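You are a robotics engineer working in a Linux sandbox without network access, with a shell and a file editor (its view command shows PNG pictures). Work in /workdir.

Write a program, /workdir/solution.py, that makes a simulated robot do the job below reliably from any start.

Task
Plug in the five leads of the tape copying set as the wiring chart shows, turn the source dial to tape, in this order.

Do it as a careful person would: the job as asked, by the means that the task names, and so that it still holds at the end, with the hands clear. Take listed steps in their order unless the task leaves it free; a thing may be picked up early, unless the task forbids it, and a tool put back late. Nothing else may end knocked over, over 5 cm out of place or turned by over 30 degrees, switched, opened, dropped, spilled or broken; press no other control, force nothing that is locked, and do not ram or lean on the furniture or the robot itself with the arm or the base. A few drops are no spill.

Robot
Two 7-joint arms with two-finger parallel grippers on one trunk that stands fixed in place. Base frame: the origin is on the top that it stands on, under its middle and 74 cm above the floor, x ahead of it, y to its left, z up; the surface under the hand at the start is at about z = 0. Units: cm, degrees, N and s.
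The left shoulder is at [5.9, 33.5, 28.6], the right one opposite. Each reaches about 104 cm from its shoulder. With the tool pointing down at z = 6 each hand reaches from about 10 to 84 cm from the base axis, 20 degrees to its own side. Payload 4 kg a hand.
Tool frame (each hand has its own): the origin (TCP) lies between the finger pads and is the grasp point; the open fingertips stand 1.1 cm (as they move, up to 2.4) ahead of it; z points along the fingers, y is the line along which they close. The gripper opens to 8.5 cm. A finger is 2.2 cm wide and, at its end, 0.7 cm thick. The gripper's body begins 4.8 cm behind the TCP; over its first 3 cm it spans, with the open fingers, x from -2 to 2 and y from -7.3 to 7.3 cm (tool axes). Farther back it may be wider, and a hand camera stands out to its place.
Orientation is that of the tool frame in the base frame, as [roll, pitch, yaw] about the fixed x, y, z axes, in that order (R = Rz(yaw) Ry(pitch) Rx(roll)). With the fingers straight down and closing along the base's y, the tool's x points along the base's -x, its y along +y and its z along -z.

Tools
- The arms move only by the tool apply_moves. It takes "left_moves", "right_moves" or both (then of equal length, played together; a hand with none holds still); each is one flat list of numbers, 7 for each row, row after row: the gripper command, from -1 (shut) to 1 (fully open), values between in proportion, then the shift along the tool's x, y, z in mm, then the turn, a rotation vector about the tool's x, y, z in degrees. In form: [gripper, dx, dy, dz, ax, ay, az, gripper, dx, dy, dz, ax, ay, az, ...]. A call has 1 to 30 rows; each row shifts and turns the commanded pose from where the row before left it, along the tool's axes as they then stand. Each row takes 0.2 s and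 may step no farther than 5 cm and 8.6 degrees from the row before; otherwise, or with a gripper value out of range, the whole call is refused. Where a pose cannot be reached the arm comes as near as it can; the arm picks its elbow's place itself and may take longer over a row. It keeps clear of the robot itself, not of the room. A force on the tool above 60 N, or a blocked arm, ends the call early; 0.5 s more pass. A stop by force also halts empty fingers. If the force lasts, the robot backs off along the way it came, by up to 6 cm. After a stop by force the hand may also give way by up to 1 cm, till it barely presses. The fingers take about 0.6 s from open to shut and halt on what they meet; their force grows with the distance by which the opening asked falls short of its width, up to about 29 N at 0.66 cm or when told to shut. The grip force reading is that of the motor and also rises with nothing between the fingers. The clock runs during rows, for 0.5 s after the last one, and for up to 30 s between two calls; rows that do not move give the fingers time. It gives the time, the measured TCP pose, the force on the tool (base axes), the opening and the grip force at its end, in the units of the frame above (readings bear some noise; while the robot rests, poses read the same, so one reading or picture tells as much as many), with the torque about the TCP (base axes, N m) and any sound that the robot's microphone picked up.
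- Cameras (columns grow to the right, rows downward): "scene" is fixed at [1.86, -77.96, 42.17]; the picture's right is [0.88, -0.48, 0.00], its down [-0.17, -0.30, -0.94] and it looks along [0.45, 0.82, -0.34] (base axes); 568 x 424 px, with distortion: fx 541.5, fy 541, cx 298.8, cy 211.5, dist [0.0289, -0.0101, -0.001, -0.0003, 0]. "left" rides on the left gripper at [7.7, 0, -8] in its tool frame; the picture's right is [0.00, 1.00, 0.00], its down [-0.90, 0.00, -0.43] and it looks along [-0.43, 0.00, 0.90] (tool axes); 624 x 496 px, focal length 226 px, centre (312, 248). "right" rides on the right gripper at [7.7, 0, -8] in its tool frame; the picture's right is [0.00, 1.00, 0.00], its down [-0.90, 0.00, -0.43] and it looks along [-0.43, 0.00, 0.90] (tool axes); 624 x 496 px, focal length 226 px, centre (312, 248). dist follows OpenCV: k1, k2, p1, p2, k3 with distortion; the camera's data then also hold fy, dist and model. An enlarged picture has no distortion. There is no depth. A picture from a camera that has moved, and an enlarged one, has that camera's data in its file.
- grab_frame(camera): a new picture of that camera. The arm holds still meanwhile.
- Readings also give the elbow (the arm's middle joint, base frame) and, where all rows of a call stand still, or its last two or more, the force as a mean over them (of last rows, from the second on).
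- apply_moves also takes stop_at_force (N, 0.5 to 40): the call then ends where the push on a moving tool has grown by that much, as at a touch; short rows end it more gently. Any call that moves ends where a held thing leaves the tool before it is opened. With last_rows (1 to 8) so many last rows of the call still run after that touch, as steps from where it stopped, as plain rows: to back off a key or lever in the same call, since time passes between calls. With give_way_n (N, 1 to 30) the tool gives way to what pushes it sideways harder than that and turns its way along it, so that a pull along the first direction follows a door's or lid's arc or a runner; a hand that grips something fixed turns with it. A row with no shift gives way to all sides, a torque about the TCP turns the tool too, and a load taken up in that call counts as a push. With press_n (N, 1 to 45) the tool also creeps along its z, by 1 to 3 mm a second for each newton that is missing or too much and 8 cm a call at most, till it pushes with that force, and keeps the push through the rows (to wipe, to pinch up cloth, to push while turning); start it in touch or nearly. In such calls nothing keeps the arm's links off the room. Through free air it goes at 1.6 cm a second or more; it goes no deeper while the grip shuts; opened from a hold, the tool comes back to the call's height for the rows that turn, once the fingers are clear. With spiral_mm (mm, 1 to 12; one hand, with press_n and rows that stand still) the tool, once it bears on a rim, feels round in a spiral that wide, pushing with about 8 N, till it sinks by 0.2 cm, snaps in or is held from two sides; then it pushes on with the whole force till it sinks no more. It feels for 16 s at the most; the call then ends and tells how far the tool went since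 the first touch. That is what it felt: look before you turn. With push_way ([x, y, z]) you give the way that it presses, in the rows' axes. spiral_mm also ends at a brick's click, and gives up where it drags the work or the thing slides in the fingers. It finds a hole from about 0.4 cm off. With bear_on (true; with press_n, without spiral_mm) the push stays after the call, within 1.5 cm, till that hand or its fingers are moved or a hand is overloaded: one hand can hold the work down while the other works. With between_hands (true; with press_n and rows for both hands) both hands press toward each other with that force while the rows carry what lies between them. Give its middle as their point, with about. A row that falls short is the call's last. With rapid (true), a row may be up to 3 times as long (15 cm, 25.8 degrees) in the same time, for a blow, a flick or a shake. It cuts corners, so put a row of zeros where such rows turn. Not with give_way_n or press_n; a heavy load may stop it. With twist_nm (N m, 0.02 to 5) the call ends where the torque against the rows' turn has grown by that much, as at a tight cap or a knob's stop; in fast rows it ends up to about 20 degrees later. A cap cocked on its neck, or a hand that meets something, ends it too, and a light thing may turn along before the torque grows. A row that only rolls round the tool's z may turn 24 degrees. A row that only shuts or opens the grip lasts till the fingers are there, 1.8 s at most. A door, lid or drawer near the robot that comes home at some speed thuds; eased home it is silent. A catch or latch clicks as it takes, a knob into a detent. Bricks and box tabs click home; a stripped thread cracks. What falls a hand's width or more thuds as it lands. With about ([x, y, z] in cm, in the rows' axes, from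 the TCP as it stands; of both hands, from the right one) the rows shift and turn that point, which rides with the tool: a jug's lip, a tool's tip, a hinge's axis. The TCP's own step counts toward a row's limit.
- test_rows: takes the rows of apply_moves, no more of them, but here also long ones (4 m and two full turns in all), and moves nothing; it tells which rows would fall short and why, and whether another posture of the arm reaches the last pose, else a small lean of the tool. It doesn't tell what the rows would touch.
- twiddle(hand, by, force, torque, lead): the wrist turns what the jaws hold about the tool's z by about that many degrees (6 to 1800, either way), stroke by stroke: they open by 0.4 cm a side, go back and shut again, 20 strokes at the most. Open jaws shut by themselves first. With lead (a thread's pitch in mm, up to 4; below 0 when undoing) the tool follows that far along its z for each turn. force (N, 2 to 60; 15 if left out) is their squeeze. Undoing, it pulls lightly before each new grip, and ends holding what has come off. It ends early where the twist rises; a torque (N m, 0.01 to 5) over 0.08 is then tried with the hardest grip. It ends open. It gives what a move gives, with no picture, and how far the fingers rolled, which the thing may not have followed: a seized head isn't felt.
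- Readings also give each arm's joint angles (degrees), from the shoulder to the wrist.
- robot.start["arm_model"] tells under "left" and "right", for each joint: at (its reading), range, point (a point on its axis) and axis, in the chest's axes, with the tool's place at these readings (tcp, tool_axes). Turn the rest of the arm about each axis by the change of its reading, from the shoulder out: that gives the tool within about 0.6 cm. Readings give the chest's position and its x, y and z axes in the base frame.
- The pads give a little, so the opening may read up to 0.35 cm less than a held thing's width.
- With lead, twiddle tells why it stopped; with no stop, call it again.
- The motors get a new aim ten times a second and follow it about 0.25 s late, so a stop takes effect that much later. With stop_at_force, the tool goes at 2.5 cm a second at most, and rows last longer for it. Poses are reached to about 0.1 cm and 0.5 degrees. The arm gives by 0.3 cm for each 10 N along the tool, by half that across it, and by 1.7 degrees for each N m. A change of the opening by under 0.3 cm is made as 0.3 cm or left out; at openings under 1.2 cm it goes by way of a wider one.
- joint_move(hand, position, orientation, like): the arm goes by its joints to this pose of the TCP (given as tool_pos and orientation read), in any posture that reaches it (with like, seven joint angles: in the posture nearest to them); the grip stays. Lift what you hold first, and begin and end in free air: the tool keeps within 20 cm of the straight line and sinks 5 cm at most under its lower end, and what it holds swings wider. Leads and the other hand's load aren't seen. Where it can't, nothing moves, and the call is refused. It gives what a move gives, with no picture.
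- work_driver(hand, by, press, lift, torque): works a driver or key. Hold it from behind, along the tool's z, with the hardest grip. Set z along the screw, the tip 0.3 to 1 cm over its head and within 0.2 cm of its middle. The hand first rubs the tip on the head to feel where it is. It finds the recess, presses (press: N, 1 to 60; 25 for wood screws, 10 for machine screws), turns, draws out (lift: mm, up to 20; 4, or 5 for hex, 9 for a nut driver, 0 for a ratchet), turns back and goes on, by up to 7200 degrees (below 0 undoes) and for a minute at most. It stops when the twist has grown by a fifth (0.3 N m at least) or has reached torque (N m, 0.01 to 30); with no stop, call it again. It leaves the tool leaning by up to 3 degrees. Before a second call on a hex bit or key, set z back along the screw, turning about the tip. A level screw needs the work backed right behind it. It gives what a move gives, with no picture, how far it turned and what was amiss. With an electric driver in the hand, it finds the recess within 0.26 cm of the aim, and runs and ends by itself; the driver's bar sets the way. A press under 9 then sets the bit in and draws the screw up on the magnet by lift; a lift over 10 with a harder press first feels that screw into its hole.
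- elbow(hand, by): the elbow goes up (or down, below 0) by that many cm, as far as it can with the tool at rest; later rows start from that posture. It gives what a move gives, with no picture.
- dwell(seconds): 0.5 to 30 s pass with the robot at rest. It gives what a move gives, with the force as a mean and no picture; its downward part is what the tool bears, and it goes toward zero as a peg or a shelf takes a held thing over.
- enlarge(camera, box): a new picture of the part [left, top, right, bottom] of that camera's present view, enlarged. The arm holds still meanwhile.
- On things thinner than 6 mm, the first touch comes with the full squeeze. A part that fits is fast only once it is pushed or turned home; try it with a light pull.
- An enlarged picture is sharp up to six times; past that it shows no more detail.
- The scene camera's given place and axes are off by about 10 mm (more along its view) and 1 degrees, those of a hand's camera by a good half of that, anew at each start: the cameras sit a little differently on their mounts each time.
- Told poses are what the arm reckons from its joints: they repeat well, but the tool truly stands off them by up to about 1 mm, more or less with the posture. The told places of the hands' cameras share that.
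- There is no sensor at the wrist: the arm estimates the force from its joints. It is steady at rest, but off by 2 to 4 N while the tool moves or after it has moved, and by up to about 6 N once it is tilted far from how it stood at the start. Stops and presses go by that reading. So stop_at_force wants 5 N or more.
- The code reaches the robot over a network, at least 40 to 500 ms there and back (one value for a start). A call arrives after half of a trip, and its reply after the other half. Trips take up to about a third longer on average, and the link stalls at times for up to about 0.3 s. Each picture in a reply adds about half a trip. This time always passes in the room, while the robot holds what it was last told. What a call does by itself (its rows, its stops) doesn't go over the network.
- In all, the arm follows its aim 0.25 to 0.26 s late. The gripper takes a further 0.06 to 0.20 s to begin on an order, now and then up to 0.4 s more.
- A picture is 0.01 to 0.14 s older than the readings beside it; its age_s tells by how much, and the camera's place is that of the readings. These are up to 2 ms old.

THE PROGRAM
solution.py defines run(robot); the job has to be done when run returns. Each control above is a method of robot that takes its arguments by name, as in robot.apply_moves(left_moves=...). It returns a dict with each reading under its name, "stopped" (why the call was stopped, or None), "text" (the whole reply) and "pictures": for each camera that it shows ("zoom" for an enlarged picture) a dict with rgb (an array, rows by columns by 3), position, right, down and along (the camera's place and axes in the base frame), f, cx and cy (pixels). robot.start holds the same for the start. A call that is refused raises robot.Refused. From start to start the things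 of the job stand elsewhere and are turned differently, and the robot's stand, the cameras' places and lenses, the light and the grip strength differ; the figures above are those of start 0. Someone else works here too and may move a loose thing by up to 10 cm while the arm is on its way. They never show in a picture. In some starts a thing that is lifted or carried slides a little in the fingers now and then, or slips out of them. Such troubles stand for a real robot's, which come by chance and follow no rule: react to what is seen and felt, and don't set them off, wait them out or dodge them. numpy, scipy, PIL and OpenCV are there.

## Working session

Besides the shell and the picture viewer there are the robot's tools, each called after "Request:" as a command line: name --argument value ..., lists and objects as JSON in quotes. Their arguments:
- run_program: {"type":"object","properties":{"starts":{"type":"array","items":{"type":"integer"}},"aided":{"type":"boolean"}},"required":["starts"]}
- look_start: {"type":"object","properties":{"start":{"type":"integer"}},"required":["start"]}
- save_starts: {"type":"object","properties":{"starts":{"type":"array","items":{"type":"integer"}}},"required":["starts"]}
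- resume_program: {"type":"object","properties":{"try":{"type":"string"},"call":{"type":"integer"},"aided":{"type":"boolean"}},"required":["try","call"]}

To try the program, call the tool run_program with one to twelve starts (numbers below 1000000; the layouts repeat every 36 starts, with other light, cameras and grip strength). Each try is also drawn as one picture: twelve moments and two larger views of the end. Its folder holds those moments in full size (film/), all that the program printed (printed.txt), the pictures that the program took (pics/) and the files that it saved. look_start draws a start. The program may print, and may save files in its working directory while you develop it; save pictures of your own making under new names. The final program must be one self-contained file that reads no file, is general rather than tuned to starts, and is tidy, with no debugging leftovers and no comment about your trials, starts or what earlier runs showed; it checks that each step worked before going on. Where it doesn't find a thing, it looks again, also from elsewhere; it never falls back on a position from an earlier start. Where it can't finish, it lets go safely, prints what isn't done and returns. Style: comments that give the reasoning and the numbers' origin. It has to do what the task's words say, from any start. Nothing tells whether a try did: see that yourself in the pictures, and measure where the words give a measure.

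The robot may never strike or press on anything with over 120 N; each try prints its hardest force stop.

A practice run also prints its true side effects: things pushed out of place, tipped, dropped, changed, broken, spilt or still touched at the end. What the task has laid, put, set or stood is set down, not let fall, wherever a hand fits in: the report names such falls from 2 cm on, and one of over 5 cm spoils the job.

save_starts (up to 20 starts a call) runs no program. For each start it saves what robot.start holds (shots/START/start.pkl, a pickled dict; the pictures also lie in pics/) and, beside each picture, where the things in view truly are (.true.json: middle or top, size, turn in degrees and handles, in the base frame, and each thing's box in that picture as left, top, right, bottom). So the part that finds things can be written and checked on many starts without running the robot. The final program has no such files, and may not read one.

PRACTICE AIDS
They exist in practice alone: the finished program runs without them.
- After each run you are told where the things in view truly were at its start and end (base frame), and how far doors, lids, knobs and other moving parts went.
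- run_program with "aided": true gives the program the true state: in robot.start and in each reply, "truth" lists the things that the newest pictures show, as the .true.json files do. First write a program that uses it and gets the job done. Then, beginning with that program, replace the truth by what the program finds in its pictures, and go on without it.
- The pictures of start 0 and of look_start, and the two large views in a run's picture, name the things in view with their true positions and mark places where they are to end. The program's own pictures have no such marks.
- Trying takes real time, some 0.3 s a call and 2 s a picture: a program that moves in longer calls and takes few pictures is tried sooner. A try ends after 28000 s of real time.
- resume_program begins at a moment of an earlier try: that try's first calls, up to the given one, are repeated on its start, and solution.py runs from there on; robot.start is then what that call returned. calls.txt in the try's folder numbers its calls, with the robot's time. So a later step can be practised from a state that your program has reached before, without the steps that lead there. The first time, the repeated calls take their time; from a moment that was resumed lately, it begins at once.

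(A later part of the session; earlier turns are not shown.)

```bash
cd /workdir && sed -n 360,700p src/g_job.py
```

```text
            choices = [grip.pose(start + share * (front - start), plug.yaw + share * turn, upright + lean)
                       for lean in sorted(range(-28, 29, 4), key=abs)]
            poses.append(max(choices, key=lambda pose: min(self.arm.ease(pose), 1.5)))
        return poses

    def check_grip(self, lead):
        if abs(self.arm.read("finger_gap") - lead.width) > 0.22:
            raise Trouble(f"the {lead.colour} plug slipped out of the fingers")

    def lay_aside(self, lead):
        """Lift a whole lead by one plug, which draws it out from among the others, and lay it down at its berth."""
        plugs, table = self.loose_plugs(lead)
        side = np.sign(lead.berth)
        yaw = 20 * side  # the way that this side's wrist likes it
        spot, ahead = self.middle + (-7, lead.berth, lead.height / 2), heading(yaw)

        def plans_for(plug):
            return (plan for plan in self.takes(plug, table, (0, 10, -10, 20), (GRIP, 0.6, 2.4), (0, 180))
                    if plan.arm.side == side and self.can_put(plan, spot, yaw))

        # A cord that lies on this one before its bend, 25 cm from the plug, would be lifted with it.
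        plans = [dataclasses.replace(plan, cost=plan.cost + abs(plan.grip.tilt) / 20 + max(0, 32 - table.uppermost(plug)) / 10)
                 for plug in plugs for plan in plans_for(plug)]
        if not plans:
            return self.relay(plugs, table, spot - (0, 25 * side, 0), plans_for)
        plan = min(plans, key=lambda plan: plan.cost)
        note('ASIDE', lead.colour, plan.arm.name, plan.grip, 'cost %.1f' % plan.cost, 'upper', [round(table.uppermost(plug)) for plug in plugs], plugs.index(plan.plug))
        across = heading(yaw + 90) * (4 if plan.plug is plugs[0] else -4)

        def route(plug, grip):
            # The cord keeps the bend of its U. The far plug lands first; then the hand goes back and forth to lay the U.
            laying = (3 * ahead - across + HANGING * UP, 3 * ahead - across + (HANGING - 6) * UP,
                      -12 * ahead - across / 2 + 21 * UP, -11 * ahead + across + 12 * UP, across + 2 * UP)
            points = [(plug.front + CARRY * UP, plug.yaw), (plug.at(-6) + HANGING * UP, plug.yaw), *((spot + point, yaw) for point in laying)]
            return [plan.arm.reachable(*grip.pose(*point)) for point in points]

        plug, grip = self.pick_up(plan, route)
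        plan.arm.move(*route(plug, grip), step=2.0, stop_at_force=SNAG)
        if plan.arm.read("finger_gap") < 0.2:
            raise Trouble(f"the {lead.colour} lead slipped out of the fingers")
        self.let_go()
        self.lies_at[lead.colour] = spot[1]
        self.failed.remove(plan)

    def free_spots(self, plugs, table, goal):
        """Poses in which one of the plugs could be laid on free table, with their costs, those near the goal first."""
        lead = plugs[0].lead
        anchor = next((self.devices[name].socket(label) for name, label in lead.ends if self.state((name, label)) is not None), None)
        taken = np.max([share for colour, share in table.share.items() if colour != lead.colour], axis=0) + ~table.open
        spots = []
        for back, left in itertools.product((5, 7, 10, 14, 18), np.arange(-55, 56, 2.5)):
            spot = Plug(lead, self.middle + (-back, left, lead.height / 2), 0.0)
            if anchor is not None:
                # The further it lies from the plugged end, the more the cord turns a plug outward.
                aside = spot.front[1] - anchor[1]
                spot.yaw = np.sign(aside) * np.clip((abs(aside) - 14) * 3.5, 0, 80)
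                if np.linalg.norm(spot.front - anchor) > 32:
                    continue
            cost = np.linalg.norm(spot.front - goal) + 300 * np.mean(table.value(taken, spot.at(*patch((-6, 2.5), (-2.2, 2.2), 0.15).T)) > 0.5) \
                + 50 * self.in_the_way(spot) + sum(20 for front in (*self.spots, *(plug.front for plug in plugs))
                                                   if np.linalg.norm(spot.front - front) < 4)
            spots.append((cost / 10, spot))
        return sorted(spots, key=lambda spot: spot[0])

    def relay(self, plugs, table, goal, plans_for):
        """Lay one of the plugs down afresh near the goal, so that there are plans for it even if it then turns a little."""
        lead = plugs[0].lead
        takes = [plan for plug in plugs for plan in self.takes(plug, table, (0, 10, -10, 20, -20), (GRIP, 0.6, 2.4), (0, 180))]
        takes.sort(key=lambda plan: plan.cost + abs(plan.grip.tilt) / 20)
        choices = []
        for cost, spot in self.free_spots(plugs, table, goal):
            if choices and cost > min(choice[0] for choice in choices):
                break
            plan = next((plan for plan in takes if self.can_put(plan, spot.front, spot.yaw)), None)
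            if plan:
                cost += plan.cost + abs(plan.grip.tilt) / 20 + np.mean([
                    min((then.cost for then in plans_for(dataclasses.replace(spot, yaw=spot.yaw + turn))), default=8) for turn in (-15, 15)])
                choices.append((cost, plan, spot))
        if not choices:
            raise Trouble(f"no hand can get at the {lead.colour} lead")
        cost, plan, spot = min(choices, key=lambda choice: choice[0])
        note('RELAY', lead.colour, plan.arm.name, plan.grip, plan.plug.front, 'yaw %.0f to' % plan.plug.yaw, spot.front, spot.yaw, 'cost %.1f of %d' % (cost, len(choices)))

        def route(plug, grip):
            # The last stretch goes the way that the plug points, so that the cord does not turn it when it is let go.
            return [*self.carry_way(plug, grip, spot.at(-4) + CARRY * UP, spot.yaw), grip.pose(spot.front + 1.5 * UP, spot.yaw)]

        plug, grip = self.pick_up(plan, route)
        plan.arm.move(*route(plug, grip), step=2.0, stop_at_force=SNAG)
        self.let_go()
        self.spots.append(spot.front)
        self.lies_at[lead.colour] = spot.front[1]
        self.failed.remove(plan)

    def release(self, ahead):
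        """Let go of a plug in a socket and rise clear of it."""
        self.arm.set_opening(2.6)
        self.arm.shift(4 * UP - 0.5 * ahead)

    def grip_as_seen(self, lead, grip):
        """The grip, corrected by a look at the held plug."""
        arm = self.arm
        view = arm.look(arm.place + arm.axes[:, 2] * 2, 5)
        shift = grip.seen_shift(view, arm.tool_seen(view), lead)
        note('held %.2f gap %.2f' % (shift, arm.read("finger_gap")))
        if abs(shift) < 0.65:  # the picture is searched no further
            return dataclasses.replace(grip, behind=grip.behind + shift)
        if self.tries < 2:
            raise Trouble(f"the {lead.colour} plug sits askew in the fingers")
        return grip

    def enter(self, lead, grip, socket, yaw):
        """Feel for the socket's hole with the pin. Returns how far the plug then is short of its seat.

        The fingers centre a plug sideways, so a miss is one of height. The mouth takes a pin from about 0.18 off, and
        a held plug hangs about 0.06 lower than reckoned, by the side load with which it goes in."""
        arm, ahead = self.arm, heading(yaw)
        for higher in (0.06, 0.26, -0.14, 0.46, -0.34):
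            seat, axes = grip.pose(socket + higher * UP, yaw)
            arm.move((seat - (lead.pin + 0.5) * ahead, axes))
            self.check_grip(lead)
            arm.snapped = False
            met = arm.push(ahead, lead.pin + 2.0, 15)["stopped"]
            short = (seat - arm.place) @ ahead
            note('pushed short %.2f higher %.2f' % (short, higher), arm.read('contact_force'), arm.snapped)
            if not (met or arm.snapped):
                break
            # A pin that stands on the device's front comes away freely; one that has entered holds on.
            if arm.snapped or short < lead.pin - 0.2 or arm.push(-ahead, 1.0, 6)["stopped"]:
                return short
        arm.push(-ahead, 5.0, 6)
        raise Trouble(f"the {lead.colour} plug missed its socket")

    def connect(self, plan):
        """Take a plug from the table and push it into its socket."""
        self.take_over(plan.arm)
        arm, lead = plan.arm, plan.plug.lead
        device, label = self.devices[plan.end[0]], plan.end[1]
        self.settle(device, label)
        socket, ahead = device.socket(label), heading(device.yaw)
        before, over = socket - (lead.pin + 0.8) * ahead, (CARRY - SOCKET_Z) * UP
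        stage = socket - STAGE * ahead + over
        plug, grip = self.pick_up(plan, lambda plug, grip: [*self.carry_way(plug, grip, stage, device.yaw), *(
            grip.pose(front, device.yaw) for front in (before, socket + 0.5 * ahead))])
        arm.move(*self.carry_way(plug, grip, stage, device.yaw), step=2.0, stop_at_force=SNAG)
        self.check_grip(lead)
        self.lifts[lead.colour] = LIFTS  # it has been carried over the other cords, so it can no longer lie under them
        grip = self.grip_as_seen(lead, grip)
        arm.move(grip.pose(before + over, device.yaw), grip.pose(before, device.yaw), step=1.0, stop_at_force=SNAG)
        arm.drive(ahead, self.enter(lead, grip, socket, device.yaw) + 1.2)
        self.check_grip(lead)
        note('DONE' if arm.snapped else 'STARTED', plan.end, arm.read('contact_force'), (arm.place - grip.pose(socket, device.yaw)[0]) @ turned([0, 0, device.yaw]))
        device.plugged[label] = arm.snapped
        self.failed.remove(plan)
        self.release(ahead)

    def press_home(self, lead, end):
        """Push a started plug home from behind its body, where the pads cannot slide off it or hold it askew."""
        device, label = self.devices[end[0]], end[1]
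        plug = self.plug_in_socket(lead, end)
        if plug is None:
            del device.plugged[label]
            return
        aside = (plug.front - device.socket(label)) @ heading(device.yaw + 90)
        if abs(aside) > 0.5:  # the device has swung round
            device.front, device.yaw = device.front + aside * heading(device.yaw + 90), plug.yaw
        ahead = heading(device.yaw)
        # The more the tool leans, the harder the wrist can push.
        tilts = [tilt for tilt in (45, 35, 25, 10, 0) if tilt <= (10, 35, 45)[min(self.presses[end], 2)]]
        for tilt, arm in itertools.product(tilts, sorted(self.arms, key=lambda arm: arm is not self.arm)):
            place, axes = Grip.behind_body(tilt).pose(plug.front, device.yaw)
            if arm.ease((place, axes), (place + 2 * ahead, axes)) > 1:
                break
        self.presses[end] += 1
        self.take_over(arm)
        arm.set_opening(2.6)
        arm.travel((place + 3 * UP, axes), (place, axes), (place + 2 * ahead, axes))
        arm.move((place, axes), step=1.0, stop_at_force=10)
        arm.set_opening(0.0)
        arm.snapped = False
        note('regrip tilt', tilt, arm.name, arm.read('finger_gap'))
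        if arm.read("finger_gap") < 0.15:  # what was seen lies on the table below the socket
            del device.plugged[label]
        else:
            arm.drive(ahead, 2.0)
            note('DONE' if arm.snapped else 'STARTED', end, arm.read('contact_force'))
            device.plugged[label] = arm.snapped
        self.release(ahead)

    def dial_pointer(self, axis, yaw):
        self.view_above(axis - 3 * heading(yaw), yaw)
        return read_dial(self.arm.look(axis, 6), axis)

    def turn_dial(self):
        """Take the dial by its bar and turn it to TAPE, which is its end stop."""
        converter = self.devices["audio converter"]
        self.take_over(self.arm_for(converter.front[1]))
        self.measure(converter, "MIC")
        axis = converter.front + DIAL_BACK * heading(converter.yaw) + (DIAL_TOP - SOCKET_Z) * UP
        goal, yaw = converter.yaw + TAPE, self.dial_pointer(axis, converter.yaw)
        if abs(wrapped(yaw - goal)) > 6:
            place = axis + (TIP - 1.2) * UP
            turn = [(place, tool_axes(angle)) for angle in np.linspace(yaw, goal - 2, 4)]
            self.take_over(max(self.arms, key=lambda arm: min(arm.ease(*turn), 4) + (arm is self.arm) * (-1) ** self.tries))
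            arm = self.arm
            arm.set_opening(2.6)
            arm.travel((place + 3 * UP, turn[0][1]), *turn)
            arm.move(turn[0], step=1.0, stop_at_force=10)
            arm.set_opening(0.0)
            note('dial gap', arm.read('finger_gap'), arm.name, arm.read('contact_force'))
            arm.play(arm.rows(turn[1:], turn=4.5), twist_nm=0.8)
            note('turned', arm.read('orientation'), arm.read('moment'), arm.read('contact_force'))
            arm.set_opening(2.6)
            arm.shift(5 * UP)
            off = abs(wrapped(self.dial_pointer(axis, converter.yaw) - goal))
            if off > 6:
                raise Trouble(f"the dial stands {off:.0f} degrees off TAPE")
        self.dial_set = True

    # ------------------------------------------------------------ the steps in their order

    def find_converter(self):
        converter = self.devices["audio converter"]
        self.take_over(self.arms[0])
        likeness, front, yaw = find_device(self.calibrate(), converter, (30.0, 56.0), (-40.0, 30.0))
        if likeness < 0.25:
            raise Trouble("the audio converter was not found")
        note('converter', front, yaw, likeness)
        converter.front, converter.yaw = front, yaw

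    def set_up(self):
        """Calibrate the cameras, find the devices and settle them, each half of the row with its own arm."""
        battery, player, converter, drive, speaker = self.devices.values()
        for arm in self.arms:
            self.persist(arm.park)
        self.persist(self.find_converter)
        self.persist(self.find_beside, player, converter, 1)
        self.persist(self.find_beside, battery, player, 1)
        self.persist(self.settle, player, "REC R")
        self.persist(self.settle, battery, "9V OUT")
        self.persist(self.take_over, self.arms[1])
        self.persist(self.calibrate)
        self.persist(self.find_beside, drive, converter, -1)
        self.persist(self.find_beside, speaker, drive, -1)
        for device, label in ((converter, "MIC"), (speaker, "IN"), (drive, "DATA")):
            self.persist(self.settle, device, label)

    def in_the_way(self, plug):
        """Whether a plug of a wholly loose lead lies where the loop of an earlier lead hangs or will hang.

        From there it could only be taken by threading its cord through that loop, which would drag the devices."""
        spans = [sorted(self.devices[name].socket(label)[1] for name, label in earlier.ends) for earlier in LEADS[:LEADS.index(plug.lead)]]
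        return all(self.state(end) is None for end in plug.lead.ends) and plug.front[0] > self.middle[0] - LOOP \
            and any(right - 5 < plug.front[1] < left + 5 for right, left in spans)

    def next_plug(self, lead):
        """Do the next thing that gets the lead's plugs nearer to being home."""
        for end in lead.ends:
            if self.state(end) is False and self.presses[end] < PRESSES:
                return self.press_home(lead, end)
        plugs, table = self.loose_plugs(lead)
        for other in reversed(LEADS[LEADS.index(lead):]):
            seen = table.plugs(other, 0.55)
            if self.lifts[other.colour] < LIFTS and any(map(self.in_the_way, seen)):
                self.lies_at[other.colour] = np.mean([plug.front[1] for plug in seen])
                self.lay_aside(other)
                self.lifts[other.colour] += 1
                return
        ends = [end for end in lead.ends if self.state(end) is None]
        middle = np.mean([self.devices[name].socket(label) for name, label in ends], axis=0)
        # The plug on the side to which the lead must go leads the way, so that the cord is not crossed.
        leftward = middle[1] > self.lies_at[lead.colour]
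        plans = [dataclasses.replace(plan, cost=plan.cost + 1.5 * (len(plugs) > 1 and leftward == bool(index)) + 4 * (index != place))
                 for (index, plug), (place, end) in itertools.product(enumerate(plugs), enumerate(ends))
                 for plan in self.insertions(plug, table, end)]
        if self.tries == 3 and len(ends) == 2 and lead.round:  # a flat plug might land on its back
            return self.lay_aside(lead)
        if not plans or self.tries in (2, 4):
            return self.relay(plugs, table, middle - (10, 0, SOCKET_Z),
                              lambda plug: (plan for end in ends for plan in self.insertions(plug, table, end)))
        plan = min(plans, key=lambda plan: plan.cost)
        note('PLAN', plan.arm.name, lead.colour, plan.end, plan.grip.tilt, 'cost %.1f' % plan.cost)
        self.connect(plan)

    def wanting(self, end):
        """Whether there is still something to try for this socket."""
        return self.state(end) is None or (not self.state(end) and self.presses[end] < PRESSES)

    def inspect(self, lead, end):
        """See that a plug has not been drawn out again by the later work."""
        device, label = self.devices[end[0]], end[1]
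        plug = self.plug_in_socket(lead, end)
        if plug is None:
            del device.plugged[label]
        elif (device.socket(label) - plug.front) @ heading(device.yaw) > 0.3:
            device.plugged[label] = False

    def work(self):
        self.set_up()
        for _ in range(3):
            for lead in LEADS:
                with contextlib.suppress(Trouble):  # the other leads are still worth doing, and this one gets another round
                    for _ in range(12):
                        if any(map(self.wanting, lead.ends)):
                            self.persist(self.next_plug, lead)
            for lead, end in sorted(SOCKETS, key=lambda pair: self.devices[pair[1][0]].socket(pair[1][1])[1]):
                if self.state(end):
                    self.persist(self.inspect, lead, end)
            if not any(self.wanting(end) for _, end in SOCKETS):
                return self.persist(self.turn_dial)

    def leave(self):
        """End with the hands empty and out of the way."""
        with contextlib.suppress(Trouble):
            self.let_go()
        for arm in [self.arm] if self.arm else self.arms:
            with contextlib.suppress(Trouble):
                self.persist(arm.park)

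    def left_undone(self):
        undone = [f"the {lead.colour} lead is not home in {end[1]} of the {end[0]}" for lead, end in SOCKETS if not self.state(end)]
        return undone + ["the source dial is not at TAPE"] * (not self.dial_set)


def run(robot):
    job = Job(robot)
    try:
        job.work()
    except Trouble as trouble:
        print(f"Giving up: {trouble}.")
    finally:
        job.leave()
    undone = job.left_undone()
    print(f"Not done: {'; '.join(undone)}." if undone else "All five leads are plugged in and the dial is at TAPE.")
```

```bash
cd /workdir && cat src/b_arm.py src/c_calib.py
```

```text
# ---------------------------------------------------------------- the arms

FULL_GAP = 8.52
WRIST = 31.0  # from the TCP back to the wrist's joint, from the arm's model
NEAREST, FARTHEST = 25.5, 72.0  # the wrist's distance from the shoulder at the limits of the elbow
PUSH = 30.5  # the hardest level push that the wrist bears with the tool upright
ABOVE = 19.0  # a TCP height at which the fingers clear the 14 cm of the speaker
HOME = (np.array([34.0, 0.0, 38.0]), tool_axes(0, -10))  # high in free air, over the middle of the leads
CAMERA_AT = np.array([7.7, 0.0, -8.05])  # the hand camera's nominal place and axes in the tool frame
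CAMERA_AXES = np.array([[0.0, 1.0, 0.0], [-0.9031, 0.0, -0.4294], [-0.4294, 0.0, 0.9031]]).T
PICTURE = np.array([624.0, 496.0])
FOCAL = 226.3


class Arm:
    """One arm with its gripper and camera. Poses are a TCP position and the tool's axes as columns."""

    def __init__(self, robot, name, readings):
        self.robot, self.name, self.readings = robot, name, readings
        self.side = 1 if name == "left" else -1
        self.shoulder = np.array([6.0, 33.0 * self.side, 28.6])
        self.opening = FULL_GAP
        self.mount = np.zeros(6)
        self.snapped = False  # set when a plug is heard to go home

    def read(self, what):
        return self.readings[f"{self.name}_{what}"]

    @property
    def place(self):
        return np.array(self.read("tool_pos"), float)

    @property
    def axes(self):
        return Rotation.from_euler("xyz", self.read("orientation"), degrees=True).as_matrix()

    def call(self, control, **arguments):
        try:
            reply = getattr(self.robot, control)(**arguments)
        except self.robot.Refused as refusal:
            raise Trouble(f"{control} was refused: {refusal}") from None
        self.readings.update(reply)
        self.snapped |= "snap" in str(reply.get("heard"))
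        return reply

    def rows(self, poses, step=4.0, turn=8.0):
        """Rows along straight lines from the measured pose through the given poses."""
        place, axes = self.place, self.axes
        rows = []
        for goal, goal_axes in poses:
            shift = np.asarray(goal, float) - place
            spin = Rotation.from_matrix(axes.T @ goal_axes).as_rotvec(degrees=True)
            count = max(1, int(np.ceil(max(np.linalg.norm(shift) / step, np.linalg.norm(spin) / turn))))
            for _ in range(count):
                rows.append([self.opening / FULL_GAP * 2 - 1, *(axes.T @ shift * 10 / count), *(spin / count)])
                axes = axes @ turned(spin / count)
            place = place + shift
        return rows

    def play(self, rows, **options):
        for first in range(0, len(rows), 30):
            moves = [float(value) for row in rows[first:first + 30] for value in row]
            reply = self.call("apply_moves", **{f"{self.name}_moves": moves}, **options)
            if reply["stopped"]:
                break
        return reply

    def move(self, *poses, step=4.0, **options):
        """Go through the poses; it is trouble if the last one is not reached."""
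        reply = self.play(self.rows(poses, step), **options)
        if not reply["stopped"] and np.linalg.norm(self.place - poses[-1][0]) > 0.25:
            reply = self.play(self.rows(poses[-1:], step), **options)  # a load had held the hand off its aim
        miss = np.linalg.norm(self.place - poses[-1][0])
        if reply["stopped"] or miss > 0.6:
            raise Trouble(f"the {self.name} hand ended {miss:.1f} cm off its goal ({reply['stopped'] or 'out of reach'})")

    def push(self, way, distance, force):
        """Go straight along a direction until the push has grown by force; the arm then eases off by itself."""
        return self.play(self.rows([(self.place + distance * way, self.axes)], step=max(0.2, distance / 29)), stop_at_force=force)

    def shift(self, by):
        """Move the aim by one short step, whatever load there is on the hand."""
        return self.play(self.rows([(self.place + by, self.axes)]))

    def drive(self, way, distance):
        """Push a started plug on, by distance at the most, till it snaps home; then take the load off.

        The arm gives unevenly, so a plain push also loads the plug sideways, which jams it. Each step therefore
        yields to the side load, by about two thirds of the arm's own give, but does not follow a device that turns.
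        A plug that still sticks is rocked to each side with about 4 N, which is what the force reading may be off."""
        start, ordered, across = self.place, np.zeros(3), np.cross(UP, way)
        most = PUSH / max(-self.axes[2, 2], 0.7)
        for rock in [0 * UP] * 12 + [0.25 * side for side in (UP, -UP, across, -across) for _ in range(3)]:
            force = np.array(self.read("contact_force"))
            push = -force @ way
            gone = (self.place - start) @ way
            if self.snapped or gone > distance:
                break
            step = np.clip((most - push) * 0.05, -0.1, 0.3) * way + (force + push * way) * (0.04, 0.04, 0.03) \
                + 0.6 * (start + gone * way + rock - self.place)
            ordered += step
            stopped = self.shift(step)["stopped"]
            note('   step', (self.place - start) @ turned([0, 0, yaw_and_tilt(self.axes)[0]]), self.read("contact_force"), self.snapped or '', stopped or '')
            if stopped:
                return
        self.shift(self.place - start - ordered - 0.1 * way)

    def set_opening(self, opening):
        self.opening = opening
        return self.play([[opening / FULL_GAP * 2 - 1, 0, 0, 0, 0, 0, 0]] * 2)

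    def stretch(self, place, axes):
        """The wrist's distance from the shoulder, the angle by which it lies inward, and about where joint 7 is."""
        reach = np.asarray(place) - WRIST * axes[:, 2] - self.shoulder
        inward = np.degrees(np.arctan2(-self.side * reach[1], reach[0]))
        return np.linalg.norm(reach), inward, wrapped(120.0 - inward - self.side * yaw_and_tilt(axes)[0]) + 45.0

    def ease(self, *poses):
        """How far the worst of these poses is from the arm's limits, in cm (5 degrees of joint 7 count as one)."""
        stretches = [self.stretch(*pose) for pose in poses]
        return min(min(reach - NEAREST, FARTHEST - reach, (210.0 - roll) / 5, (roll + 130.0) / 5) for reach, _, roll in stretches)

    def can(self, *poses):
        """Whether the arm really gets through these poses from where it is."""
        rows = self.rows(poses, step=30.0, turn=60.0)
        try:
            reply = self.robot.test_rows(**{f"{self.name}_moves": [float(value) for row in rows for value in row]})
        except self.robot.Refused:
            return False
        return "every row is in reach" in reply["text"]

    def reachable(self, place, axes):
        """The pose, lifted where the wrist would come too near the shoulder and drawn in where it is too far."""
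        place = np.array(place, float)
        while self.stretch(place, axes)[0] < NEAREST + 2:
            place[2] += 1.0
        while self.stretch(place, axes)[0] > FARTHEST - 1:
            place -= heading(-self.side * self.stretch(place, axes)[1])
        return place, axes

    def way_to(self, place, axes):
        """Poses up, across above the devices and down, turning the way round that joint 7 allows."""
        ends = []
        for at, tool in ((self.place, self.axes), (np.asarray(place, float), axes)):
            _, inward, roll = self.stretch(at, tool)
            ends.append(np.r_[at[:2], max(at[2], ABOVE), self.side * (165.0 - inward - roll), yaw_and_tilt(tool)[1]])
        poses = []
        for *at, yaw, tilt in np.linspace(*ends, 2 + int(max(abs(ends[1] - ends[0]) / (12, 12, 12, 40, 40)))):
            poses.append(self.reachable(at, tool_axes(yaw, tilt)))
        return [*poses, (np.asarray(place, float), axes)]

    def jump(self, place, axes):
        """Go by the joints to a pose high in free air, into the posture with the elbow up and outward."""
        _, inward, roll = self.stretch(place, axes)
        like = [inward - 30, 30, -45, 100, 25, 60, min(roll, 160)]
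        reply = self.call("joint_move", hand=self.name, position=[float(v) for v in place], like=[float(v) for v in like],
                          orientation=Rotation.from_matrix(axes).as_euler("xyz", degrees=True).tolist())
        if reply["stopped"]:
            raise Trouble(reply["stopped"])

    def withdraw(self):
        """Go up and back from the devices, to where a move by the joints has room to swing."""
        x, y, z = self.place
        up = self.reachable((x, y, max(z, ABOVE)), self.axes)
        self.play(self.rows([up, self.reachable((min(x, 34), y, max(z, 30)), self.axes)]))

    def travel(self, pose, *onward):
        """Go by way of free air to a pose, in a posture from which the onward poses can be reached too."""
        # Near its own shoulder the arm may drift into leaning backward, which runs joint 1 into its stop later on.
        if self.read("joint angles")[1] < -10 or not self.can(*self.way_to(*pose), *onward):
            self.withdraw()
            self.jump(*HOME)
            if not self.can(*self.way_to(*pose), *onward):
                raise Unreachable(f"the {self.name} arm does not reach all the way from {np.round(pose[0])}")
        self.move(*self.way_to(*pose))

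    def park(self):
        """Stand out to the own side, where the other arm can work the whole row."""
        self.withdraw()
        self.jump([32, 60 * self.side, 28], tool_axes(75 * self.side))

    def camera_pose(self, place, axes):
        """Where the camera is, and its axes, with the tool in this pose."""
        told = axes @ CAMERA_AXES
        return place + axes @ CAMERA_AT + told @ self.mount[:3], told @ turned(self.mount[3:])

    def tool_seen(self, view):
        """The tool's pose by a picture's camera data, which are steadier than the tool's own readings."""
        axes = view.axes @ turned(self.mount[3:]).T @ CAMERA_AXES.T
        return view.eye - self.camera_pose(np.zeros(3), axes)[0], axes

    def look(self, at=None, zoom=1.0):
        """A picture, or an enlarged part of it about a point."""
        if at is None:
            return View(self.robot.grab_frame(camera=self.name)["pictures"][self.name], self.mount)
        eye, axes = self.camera_pose(self.place, self.axes)
        local = (np.asarray(at) - eye) @ axes
        half = PICTURE / 2 / zoom
        middle = np.clip(PICTURE / 2 + FOCAL * local[:2] / max(local[2], 1.0), half, PICTURE - half)
        box = [int(round(v)) for v in (*(middle - half), *(middle + half))]
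        return View(self.robot.enlarge(camera=self.name, box=box)["pictures"]["zoom"], self.mount)


# ---------------------------------------------------------------- how each hand camera really sits

def soft(residuals, scale):
    """Residuals in units of scale, flattened as by a Cauchy loss so that stray ones count little."""
    return np.sign(residuals) * np.sqrt(np.log1p((residuals / scale) ** 2))


def matched_features(views):
    """Rows of (view, other view, pixel, other pixel) for printed details that two views share."""
    sift = cv2.SIFT_create(1200, contrastThreshold=0.03, enable_precise_upscale=True)
    found = [sift.detectAndCompute(cv2.cvtColor(view.rgb, cv2.COLOR_RGB2GRAY), None) for view in views]
    rows = []
    for i, j in itertools.combinations(range(len(views)), 2):
        if min(len(found[i][0]), len(found[j][0])) < 2:
            continue
        pairs = [a for a, b in cv2.BFMatcher().knnMatch(found[i][1], found[j][1], k=2) if a.distance < 0.7 * b.distance]
        for pair in pairs:
            one, other = found[i][0][pair.queryIdx].pt, found[j][0][pair.trainIdx].pt
            a, b = views[i].rays(one), views[j].rays(other)
            depths = np.linalg.lstsq(np.stack([a, -b], 1), views[j].eye - views[i].eye, rcond=None)[0]
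            here, there = views[i].eye + a * depths[0], views[j].eye + b * depths[1]
            # The gripper stays put in the picture, and the rays to a true detail pass within the mount's error.
            if np.hypot(one[0] - other[0], one[1] - other[1]) > 6 and depths.min() > 12 and depths.max() < 70 \
                    and np.linalg.norm(here - there) < 3 and here[2] > -3:
                rows.append((i, j, *one, *other))
    return np.array(rows).reshape(-1, 6)


def fit_mount(views):
    """The camera's offset from its told pose: the one with which the rays to each detail meet. None if unsure."""
    matches = matched_features(views)
    if len(matches) < 150:
        return None
    first, second = matches[:, 0].astype(int), matches[:, 1].astype(int)

    def misses(mount):
        fitted = [View(view.picture, mount) for view in views]
        eyes, a, b = np.array([view.eye for view in fitted]), np.zeros((len(first), 3)), np.zeros((len(first), 3))
        for index, view in enumerate(fitted):
            a[first == index] = view.rays(matches[first == index, 2:4])
            b[second == index] = view.rays(matches[second == index, 4:6])
        across_a, across_b = np.cross(eyes[second] - eyes[first], a), np.cross(eyes[second] - eyes[first], b)
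        return FOCAL * (across_a * b).sum(1) / np.sqrt((across_a ** 2 + across_b ** 2).sum(1))

    mount = np.zeros(6)
    for pixels in (3.0, 1.0, 0.4):
        mount = least_squares(misses, mount, loss="cauchy", f_scale=pixels).x
    return mount if np.median(abs(misses(mount))) < 0.7 else None
```

```bash
cd /workdir && cat src/d_devices.py src/f_grip.py src/rec.py src/x_dev.py
```

```text
# ---------------------------------------------------------------- the devices and their sockets

SOCKET_Z = 3.6
RING = 0.93  # radius of a round socket's coloured ring
FRAME = (1.22, 0.85)  # half width and half height of a data socket's blue frame


@dataclass(eq=False)
class Device:
    """A box with sockets in its front. Its pose is the middle of the front, at the sockets' height, and its yaw."""
    name: str
    size: tuple  # width, depth, height
    sockets: dict  # label: (cm left of the middle, the log ratio of its red, green and blue to the front's)
    front: np.ndarray = None
    yaw: float = 0.0
    plugged: dict = dataclasses.field(default_factory=dict)  # label: whether the plug in that socket is home

    def socket(self, label):
        return self.front + self.sockets[label][0] * heading(self.yaw + 90)

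    def distance(self, points):
        """How far outside of the box the nearest of the points is; below zero inside."""
        width, depth, height = self.size
        local = (points - self.front) @ turned([0, 0, self.yaw]) - (depth / 2, 0, height / 2 - SOCKET_Z)
        beyond = abs(local) - (depth / 2, width / 2, height / 2)
        return float((np.linalg.norm(beyond.clip(0), axis=1) + beyond.max(1).clip(None, 0)).min())

    def corners(self, bottom=0.0):
        width, depth, height = self.size
        return np.array([self.front + heading(self.yaw) * x + heading(self.yaw + 90) * y + UP * (z - SOCKET_Z)
                         for x in (0, depth) for y in (-width / 2, width / 2) for z in (bottom, height)])


def copying_set():
    """The five devices from left to right; sizes and colours are as measured in calibrated pictures."""
    return {device.name: device for device in (
        Device("battery pack", (7.0, 11.0, 7.0), {"9V OUT": (0.0, (1.0, 0.85, 0.1))}),
        Device("cassette player", (21.0, 11.0, 7.0), {
            "9V IN": (7.9, (0.15, 0.02, -0.6)), "REC L": (3.9, (0.24, 0.25, 0.24)), "REC R": (0.4, (-0.05, -0.75, -0.9)),
            "PLAY L": (-4.1, (0.24, 0.25, 0.24)), "PLAY R": (-7.9, (-0.05, -0.75, -0.9))}),
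        Device("audio converter", (20.0, 11.0, 7.0), {
            "IN L": (7.6, (1.0, 0.95, 0.8)), "IN R": (4.0, (0.68, -0.08, -0.3)), "MIC": (0.2, (0.9, 0.62, 0.6)),
            "DATA": (-3.7, (0.03, 0.18, 0.4)), "SPKR": (-7.6, (0.13, 0.48, 0.0))}),
        Device("disk drive", (6.0, 11.0, 10.0), {"DATA": (0.0, (-0.23, -0.03, 0.3))}),
        Device("small speaker", (9.0, 11.0, 14.0), {"IN": (0.0, (-0.7, -0.37, -0.66))}))}


def outline(label, count=40):
    """Points (left, up) round a socket's ring or frame, with their outward normals."""
    if label != "DATA":
        angles = np.linspace(0, 2 * np.pi, count, endpoint=False)
        normals = np.stack([np.cos(angles), np.sin(angles)], 1)
        return normals * RING, normals
    normals = np.repeat([[0, 1], [0, -1], [1, 0], [-1, 0]], count // 4, axis=0)
    along = np.tile(np.linspace(-0.75, 0.75, count // 4), 4)[:, None] * abs(normals[:, ::-1])
    return (normals + along) * FRAME, normals.astype(float)


def on_front(flat, yaw):
    return flat[..., :1] * heading(yaw + 90) + flat[..., 1:] * UP


def log_colours(view):
    return np.log(cv2.GaussianBlur(view.rgb.astype(np.float32), (0, 0), 0.7) + 4)


def socket_likeness(views, label, contrast, places, yaw):
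    """For a grid of places, how well the step in colour all round a socket's outline shows there, up to 1."""
    contrast = np.array(contrast, np.float32)
    edge, normals = outline(label, 12)
    scores = []
    for view, image in views:
        score = 0
        for point, normal in zip(edge, normals):
            step = view.sample(places + on_front(point - 0.24 * normal, yaw), image) \
                - view.sample(places + on_front(point + 0.24 * normal, yaw), image)
            share = step @ contrast / (contrast @ contrast)
            stray = np.linalg.norm(step - share[..., None] * contrast, axis=-1) / np.linalg.norm(contrast)
            score = score + np.clip(np.minimum(share, 2.5 - share), -0.3, 0.9) / 0.9 - np.minimum(stray, 0.5)
        scores.append(np.where(view.sees(places), score / len(edge), 0))
    # A finger or a cord may hide the socket in some of the views.
    return np.sort(scores, axis=0)[len(views) // 2:].mean(0)


def find_device(views, device, x_range, y_range):
    """The best (likeness, front, yaw) for a device whose front's middle lies in the given ranges."""
    free = {label: socket for label, socket in device.sockets.items() if label not in device.plugged}
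    cell, half = 0.2, max(abs(offset) for offset, _ in free.values())
    margin = np.array([round(half * 0.45 / cell), round(half / cell)]) + 1
    xs = np.arange(x_range[0] - margin[0] * cell, x_range[1] + margin[0] * cell, cell)
    ys = np.arange(y_range[0] - margin[1] * cell, y_range[1] + margin[1] * cell, cell)
    places = np.stack([*np.meshgrid(xs, ys, indexing="ij"), np.full((len(xs), len(ys)), SOCKET_Z)], -1)
    views = [(view, log_colours(view)) for view in views]
    maps = {label: socket_likeness(views, label, contrast, places, device.yaw)
            for label, (_, contrast) in free.items()}
    inner = np.s_[margin[0]:-margin[0], margin[1]:-margin[1]]
    best = (-1.0, None, None)
    for yaw in np.arange(-25.0, 26.0) if len(free) > 3 else [device.yaw]:
        shifts = {label: np.round(offset * heading(yaw + 90)[:2] / cell).astype(int)
                  for label, (offset, _) in free.items()}
        total = np.mean([np.roll(maps[label], -shift, (0, 1)) for label, shift in shifts.items()], axis=0)[inner]
        at = np.unravel_index(total.argmax(), total.shape)
        if total[at] > best[0]:
            best = (float(total[at]), places[inner][at], float(yaw))
    return best


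def edge_offsets(view, points, normals, span):
    """Where along each normal, within span, the colour inside an outline gives way to the colour outside."""
    steps = np.linspace(-span, span, 41)
    profile = view.sample(points[:, None] + normals[:, None] * steps[:, None])
    contrast = np.median(profile[:, :10], axis=(0, 1)) - np.median(profile[:, -10:], axis=(0, 1))
    level = cv2.GaussianBlur(profile @ contrast / (contrast @ contrast + 1e-6), (0, 0), sigmaX=1.5, sigmaY=0.01)
    fall = -np.gradient(level, axis=1)
    near_peak = abs(np.arange(len(steps)) - fall.argmax(1)[:, None]) < 8
    weight = np.clip(fall - fall.max(1, keepdims=True) / 2, 0, None) * near_peak + 1e-12
    return weight @ steps / weight.sum(1)


def fit_socket(views, label, centre, yaw):
    """Fit a socket's outline to its edges in the views: (centre, yaw, the share of the edge that fits)."""
    edge, normals = outline(label)

    def misses(pose, rays):
        ahead, left = heading(pose[3]), heading(pose[3] + 90)
        terms = []
        for view, ray in zip(views, rays):
            hits = view.eye + ray * (((pose[:3] - view.eye) @ ahead) / (ray @ ahead))[:, None] - pose[:3]
            flat = np.stack([hits @ left, hits[:, 2]], 1)
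            terms.append(((flat - edge) * normals).sum(1) if label == "DATA" else np.linalg.norm(flat, axis=1) - RING)
        return np.concatenate(terms) - pose[4]  # blur makes an outline look a little larger or smaller

    pose = np.array([*centre, yaw, 0.0])
    for span, scale in ((0.45, 0.1), (0.35, 0.04), (0.25, 0.02), (0.2, 0.02)):
        points, outward = pose[:3] + on_front(edge, pose[3]), on_front(normals, pose[3])
        rays = [view.rays(view.project(points + outward * edge_offsets(view, points, outward, span)[:, None]))
                for view in views]
        pose = least_squares(lambda p: np.r_[soft(misses(p, rays), scale), (p[2] - SOCKET_Z) / 0.1, p[4] / 0.03], pose).x
    return pose[:3], float(pose[3]), float(np.mean(abs(misses(pose, rays)) < 0.05))


DIAL_BACK = 5.85  # from the middle of the converter's front to the axis of its dial
DIAL_TOP = 9.2
TAPE = -60.0  # where the pointer stands at TAPE, from the converter's own heading; OFF is at 60 and MIC at 0


def read_dial(view, axis):
    """The yaw of the white stripe, 1.3 by 0.25 cm, that runs out from the dial's axis."""
    flat = np.stack(np.meshgrid(*[np.arange(-2.2, 2.2, 0.04)] * 2, indexing="ij"), -1)
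    light = view.sample(axis + flat @ np.eye(3)[:2]).min(-1)
    on_knob = np.linalg.norm(flat, axis=-1) < 1.2
    count, labels = cv2.connectedComponents((light > (np.median(light[on_knob]) + light[on_knob].max()) / 2).astype(np.uint8))
    for stripe in (flat[labels == label] for label in range(1, count)):
        if len(stripe) > 60:
            spreads, ways = np.linalg.eigh(np.cov(stripe.T))
            (width, length), way = np.sqrt(12 * abs(spreads)), ways[:, 1] * np.sign(ways[:, 1] @ stripe.mean(0))
            note('dial', stripe.mean(0) - 0.75 * way, width.round(2), length.round(2), np.degrees(np.arctan2(way[1], way[0])).round(1))
            if width < 0.6 and 0.9 < length < 1.7 and np.linalg.norm(stripe.mean(0) - 0.75 * way) < 0.6:
                return np.degrees(np.arctan2(way[1], way[0]))
    raise Trouble("the dial's pointer could not be made out")


# ---------------------------------------------------------------- a plug in the hand

TIP = 2.38  # from the TCP to the fingertips when they are nearly shut
FINGER = 1.1  # half the width of a finger
GRIP = 1.68  # from a plug body's front back to the fingers' middle, which leaves them 0.6 clear of the device
PLAY = 0.9  # by how much the fingers open wider than a plug, to take it or let it go


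def gripper_points(opening):
    """Points on the gripper, the wrist and the camera, in the tool frame. The wrist's outline was felt out by touch."""
    half = opening / 2
    slices = ((2.4, 1.1, half + 0.7), (0.8, 1.1, half + 1.3), (-1.4, 1.4, half + 1.9), (-3.0, 1.4, min(half + 3.2, 7.0)),
              (-4.8, 1.9, min(half + 5.0, 7.3)), (-6.3, 1.9, 7.3), (-7.8, 1.9, 7.3))
    points = [(x, y, z) for z, deep, wide in slices for x in (-deep, deep) for y in np.linspace(-wide, wide, 9)]
    for z, radius in ((-8.8, 2.3), (-8.8, 3.3), (-8.8, 4.3), (-8.8, 5.3), (-11.0, 5.3), (-14.0, 5.3), (-17.0, 5.3)):
        points += [radius * heading(angle) + z * UP for angle in range(0, 360, 20)]
    points += itertools.product((5.0, 7.7, 10.4), (-2.4, 0.0, 2.4), (-6.0, -11.0))
    return np.array(points)


def clearance(pose, opening, devices):
    place, axes = pose
    points = place + gripper_points(opening) @ axes.T
    return min(device.distance(points) for device in devices)


@dataclass
class Grip:
    """A way to hold a level plug: the tool leans by tilt, and its fingertips reach drop below the plug's axis."""
    tilt: float
    drop: float
    behind: float = GRIP
    turn: float = 0.0  # 180 puts the camera on the side of the pin

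    @classmethod
    def from_table(cls, plug, tilt, behind, turn):
        """Half a centimetre past the axis, or as low as it goes: the fingers' corners stay a millimetre above the table."""
        lean = tilt - plug.dip * np.cos(np.radians(turn))
        room = plug.front[2] + behind * np.sin(np.radians(plug.dip)) - 0.1 - FINGER * abs(np.sin(np.radians(lean)))
        return cls(tilt, min(0.5, room), behind, turn)

    @classmethod
    def behind_body(cls, tilt):
        """On the thin strain relief: the fingers' front edges bear on the back of the body and cannot slip."""
        return cls(tilt, max(0.7, 0.2 + FINGER * np.sin(np.radians(tilt))), BODY + FINGER * np.cos(np.radians(tilt)) + 0.3)

    def pose(self, front, yaw, dip=0.0):
        """The tool's pose that puts the plug's front there, with its nose down by dip."""
        frame = turned([0, 0, yaw]) @ turned([0, dip, 0])
        axes = frame @ tool_axes(self.turn, self.tilt)
        return front - frame @ (self.behind, 0, self.drop) - TIP * axes[:, 2], axes

    def seen_shift(self, view, tool, lead):
        """By how much the held plug's front, seen against the wood, lies further ahead than it should."""
        place, axes = tool
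        frame = axes @ tool_axes(0, self.tilt).T
        front = place + TIP * axes[:, 2] + frame @ (self.behind, 0, self.drop)
        image = log_colours(view)
        tints = image[..., (0, 2)] - image[..., 1:2]
        wood = np.median(view.sample((front + patch((-5.5, -4.0), (-2.5, 2.5)) @ frame.T[:2])[None], tints)[0], axis=0)
        # From behind and above, the outline is the front's upper rim to either side of the pin.
        left = np.r_[np.linspace(0.5, 0.67, 5), -np.linspace(0.5, 0.67, 5)] * lead.width / 2
        up = np.sqrt(lead.width ** 2 / 4 - left ** 2) if lead.round else lead.height / 2 + 0 * left
        rim, steps = front + np.stack([0 * left, left, up], 1) @ frame.T, np.linspace(0.7, -0.7, 71)
        share = (view.sample(rim[:, None] + steps[:, None] * frame[:, 0], tints) - wood) @ lead.tint / np.dot(lead.tint, lead.tint)
        sides = cv2.blur(share.reshape(2, 5, -1).mean(1), (3, 1))
        inside = sides > max(0.4, 0.6 * np.percentile(sides, 85))
        return np.mean([steps[row.argmax()] if row.any() else -1.0 for row in inside])


class Recorder:
    def __init__(self, robot):
        self._robot, self.start, self.Refused, self.log = robot, robot.start, robot.Refused, []
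    def __getattr__(self, name):
        f = getattr(self._robot, name)
        def call(**kw):
            try:
                r = f(**kw)
            except self.Refused as e:
                self.log.append((name, kw, str(e))); raise
            self.log.append((name, kw, dict(r)))
            return r
        return call
    def save(self):
        import pickle
        pickle.dump((dict(self.start), self.log), open('log.pkl', 'wb'))


NOTES = []
import time
T0 = time.time()
REC = []


def note(*what):
    NOTES.append('%d ' % len(REC[0].log) + ' '.join(str(np.round(w, 2)) if isinstance(w, np.ndarray) else str(w) for w in what))


def run(robot):
    import traceback, pickle
    robot = Recorder(robot)
    REC.append(robot)
    job = Job(robot)
    maps = []
    plain = job.table_map
    def table_map(views, x, y, cell, *more):
        t = plain(views, x, y, cell, *more)
        maps.append(dict(i=len(robot.log), x=x, y=y, cell=cell, rgb=t.rgb, plugged={n: dict(d.plugged) for n, d in job.devices.items()}, hand=job.arm.name,
                         devices={n: (d.front, d.yaw) for n, d in job.devices.items()}))
        return t
    job.table_map = table_map
    try:
        job.work()
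    except Exception:
        note(traceback.format_exc()[-700:])
        print(NOTES[-1][-200:])
    finally:
        job.leave()
        robot.save()
        pickle.dump(dict(maps=maps, mounts={a.name: a.mount for a in job.arms}), open('dev.pkl', 'wb'))
        open('notes.txt', 'w').write('\n'.join(NOTES) + '\n')
        print('real %.0f' % (time.time() - T0), 'seated', sum(sum(d.plugged.values()) for d in job.devices.values()), 'dial', job.dial_set, 'started', sum('STARTED' in n for n in NOTES), 'troubles', sum('TROUBLE' in n for n in NOTES))
```

```bash
cd /workdir && cat dev.py ed.py t24.py t27.py brief.sh mkres.py; ls runs | tail -30; df -h . | tail -1
```

```text
import pickle, glob, sys, time
import numpy as np, cv2
from mont import mont
np.set_printoptions(precision=2,suppress=True,linewidth=170)
for f in sorted(glob.glob('src/[a-m]_*.py')): exec(compile(open(f).read(),f,'exec'))
def load(run):
    start,log=pickle.load(open(run+'/log.pkl','rb')); rd=dict(start); out=[]
    for i,(n,kw,r) in enumerate(log):
        if isinstance(r,str): continue
        if n in('grab_frame','enlarge'):
            out.append(dict(i=i+1,hand=kw['camera'],zoom=n=='enlarge',pic=list(r['pictures'].values())[0],rd=dict(rd),truth=r.get('truth')))
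        else: rd.update(r)
    return out
def calls(run,a,b,text=0):
    start,log=pickle.load(open(run+'/log.pkl','rb'))
    for i in range(a,b+1):
        n,kw,r=log[i-1]
        if isinstance(r,str): print(i,n,'REFUSED',r[:150]); continue
        if 'time' not in r or n in('enlarge','grab_frame','test_rows'): continue
        h=kw.get('hand') or ('left' if 'left_moves' in kw else 'right'); m=np.array(kw.get(h+'_moves',[0]*7)).reshape(-1,7)
        print(i,r['time'],h[0],len(m),'sum',m[:,1:4].sum(0).round(0),{k:v for k,v in kw.items() if k in('press_n','stop_at_force','spiral_mm')} or '',r[h+'_tool_pos'],r[h+'_orientation'],'F',r[h+'_contact_force'],'gap',r[h+'_finger_gap'],r[h+'_grasp_force'],r.get('heard',''),(r['stopped'] or '')[:40])
        if text: print('    ',[l for l in r['text'].split('\n') if not l.startswith(('left_','right_','chest','time'))])
def pics(run,idx,cols=4,sc=.6,out='v/a.png',crop=None):
    L={l['i']:l for l in load(run)}; ims=[]
    for i in idx:
        im=L[i]['pic']['rgb'][...,::-1]
        if crop: im=im[crop]
        ims.append(cv2.resize(im,None,fx=sc,fy=sc,interpolation=cv2.INTER_AREA))
    cv2.imwrite(out,mont(ims,cols,idx))
def maps(run,sel=None,cols=3,out='v/a.png',close=False,sc=.5):
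    M=[m for m in pickle.load(open(run+'/dev.pkl','rb'))['maps'] if (m['cell']<.08)==close and (sel is None or m['i'] in sel)]
    cv2.imwrite(out,mont([cv2.resize(m['rgb'][::-1,::-1,::-1],None,fx=sc,fy=sc,interpolation=cv2.INTER_AREA) for m in M],cols,[m['i'] for m in M]))
def sub(f,a,b,count=1):
    s=open(f).read()
    assert s.count(a)>=1,(f,a)
    open(f,'w').write(s.replace(a,b,count))
def between(f,a,b,new):
    s=open(f).read(); i=s.index(a); j=s.index(b,i+1) if b else len(s)
    open(f,'w').write(s[:i]+new+s[j:])
A,B,C,D,E_,F,G=['/workdir/src/'+n for n in ('a_base.py','b_arm.py','c_calib.py','d_devices.py','e_leads.py','f_grip.py','g_job.py')]
from dev import *
import sys
note=lambda *a:None
def remap(m):
    t=TableMap([],m['x'],m['y'],m['cell'])
    t.rgb=m['rgb']; t.open=m['rgb'].sum(-1)>0
    t.share={k:np.where(t.open,v,0).astype(np.float32) for k,v in t.colour_shares(t.rgb,t.open).items()}
    return t
def tint_at(t,p):
    pts=p.at(*patch((-2.3,-.3),(-.35,.35)).T); ring=np.concatenate([p.at(*patch((-2.3,-.3),(s*1.6,s*1.5)[::1 if s<0 else -1]).T) for s in(1,-1)])
    a=np.array([np.median(t.value(t.rgb[...,c],pts)) for c in range(3)]); b=np.array([np.median(t.value(t.rgb[...,c],ring)) for c in range(3)])
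    r=np.log((a+4)/(b+4)); return np.r_[r[[0,2]]-r[1],r[1]], np.log(b[[0,2]]/b[1])
if __name__=='__main__':
  for run in sorted(glob.glob('runs/028_*'))+sorted(glob.glob('runs/023_*')):
    M=[m for m in pickle.load(open(run+'/dev.pkl','rb'))['maps'] if m['cell']>.08]
    t=remap(M[0]); print(run[5:],end=' ')
    for lead in LEADS:
        ps=t.plugs(lead,0.3)
        print(lead.colour[0],[round(p.likeness,2) for p in ps],end=' ')
    ps=t.plugs(LEADS[0],.3)
    print('| white',*[tint_at(t,p)[0] for p in ps[:1]],'wood',tint_at(t,ps[0])[1])
from dev import *
import re,sys
OUT=[]
def note(*a): OUT.append(a)
def events(run):
    N=[l for l in open(run+'/notes.txt')]
    L=[l for l in load(run) if l['zoom']]; mounts=pickle.load(open(run+'/dev.pkl','rb'))['mounts']; col=None
    for k,l in enumerate(N):
        m=re.search(r'(PLAN \w+|ASIDE|RELAY) (\w+)',l)
        if m: col=m.group(2)
        if ' stereo ' in l:
            i=int(l.split()[0]); f=np.array(re.search(r'\[(.*?)\]',N[k+1]).group(1).split(),float); yaw=float(N[k+1].split('yaw')[1].split()[0])
            held=[float(x.split()[2]) for x in N[k+2:k+4] if ' held ' in x]
            two=[x for x in L if x['i']<=i][-2:]
            yield dict(run=run,i=i,col=col,front=f,yaw=yaw,hand=two[0]['hand'],pics=[x['pic'] for x in two],mount=mounts[two[0]['hand']],held=held[0] if held else None)
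def stereo(e):
    lead=[l for l in LEADS if l.colour==e['col']][0]; plug=Plug(lead,e['front'],e['yaw']); middle=plug.at(-BODY/2); S=[]
    for pic in e['pics']:
        view=View(pic,e['mount'])
        t=TableMap([view],middle[0]+np.array([-9,9]),middle[1]+np.array([-9,9]),.05,(),lead.height/2)
        slope=abs((view.eye-middle)@heading(plug.yaw+90))/view.eye[2]
        width=lead.width*np.hypot(1,slope) if lead.round else lead.width+lead.height*slope
        S.append((view.eye,t.fit_plug(dataclasses.replace(lead,width=width),middle,plug.yaw,.6,24)))
    p=triangulate(lead,S); o=OUT[-1]
    return p,o[1][2],float(o[2].split()[1]),min(o[4])
if __name__=='__main__':
    E=[e for run in sorted(glob.glob('runs/028_*')) for e in events(run)]
    pickle.dump(E,open('v/events.pkl','wb'))
    for run in sorted({e['run'] for e in E}):
        print(run[14:],end=': ')
        for e in E:
            if e['run']==run:
                l=[x for x in open(run+'/notes.txt') if x.startswith(f"{e['i']} stereo")][0]
                z=re.search(r'\[(.*?)\]',l).group(1).split()[2]
                print(f"{e['col'][0]}{e['hand'][0].upper()}{float(z)*100:.0f}/{float(l.split('dip')[1].split()[0]):.0f}",end=' ')
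        print()
#!/bin/sh
for r in "$@"; do echo "== $r"; grep -E "TROUBLE|RELAY|ASIDE|STARTED|Error|Trouble" runs/$r/notes.txt | sed -E 's/Grip\(tilt=([-0-9]+), drop=[^,]*, behind=([0-9.]+), turn=([0-9]+)\)/t\1 b\2 r\3/; s/TROUBLE next_plug/T/' | cut -c1-140; done
"""python3 mkres.py RUN MAPINDEX [x_file]: build solution.py that resumes at the survey that ended at that call"""
import pickle, sys, subprocess
run, i = sys.argv[1], int(sys.argv[2])
d = pickle.load(open(f'runs/{run}/dev.pkl', 'rb'))
m = [m for m in d['maps'] if m['i'] == i][0]
import os, ast
LIES = ast.literal_eval(os.environ.get('LIES', '{}'))
subprocess.run(['./mk.sh', *sys.argv[3:]])
state = dict(mounts={k: v.tolist() for k, v in d['mounts'].items()}, hand=m['hand'], plugged=m['plugged'],
             devices={n: (f.tolist(), float(y)) for n, (f, y) in m['devices'].items()})
open('solution.py', 'a').write(f'''

STATE = {state!r}


def restore(job):
    for a in job.arms:
        a.mount = np.array(STATE['mounts'][a.name]); a.opening = a.read('finger_gap')
        if a.name == STATE['hand']: job.arm = a
    for n, p in STATE['plugged'].items(): job.devices[n].plugged = p
    for n, (f, y) in STATE['devices'].items(): job.devices[n].front, job.devices[n].yaw = np.array(f), y
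    job.settled = [job.devices['cassette player'], job.devices['audio converter']]
    job.lies_at.update({LIES!r})


Job.set_up = restore
''')
017_start10
018_start20
018_start26
018_start3
018_start8
019_start8
020_start0
020_start10
020_start8
021_start10
022_start10
023_start15
023_start22
023_start8
024_start8
025_start8
026_start8
027_start8
028_start1
028_start13
028_start19
028_start2
028_start20
028_start26
028_start29
028_start3
028_start34
028_start5
028_start7
028_start9
/dev/vda        252G  8.5G   73G  11% /
```

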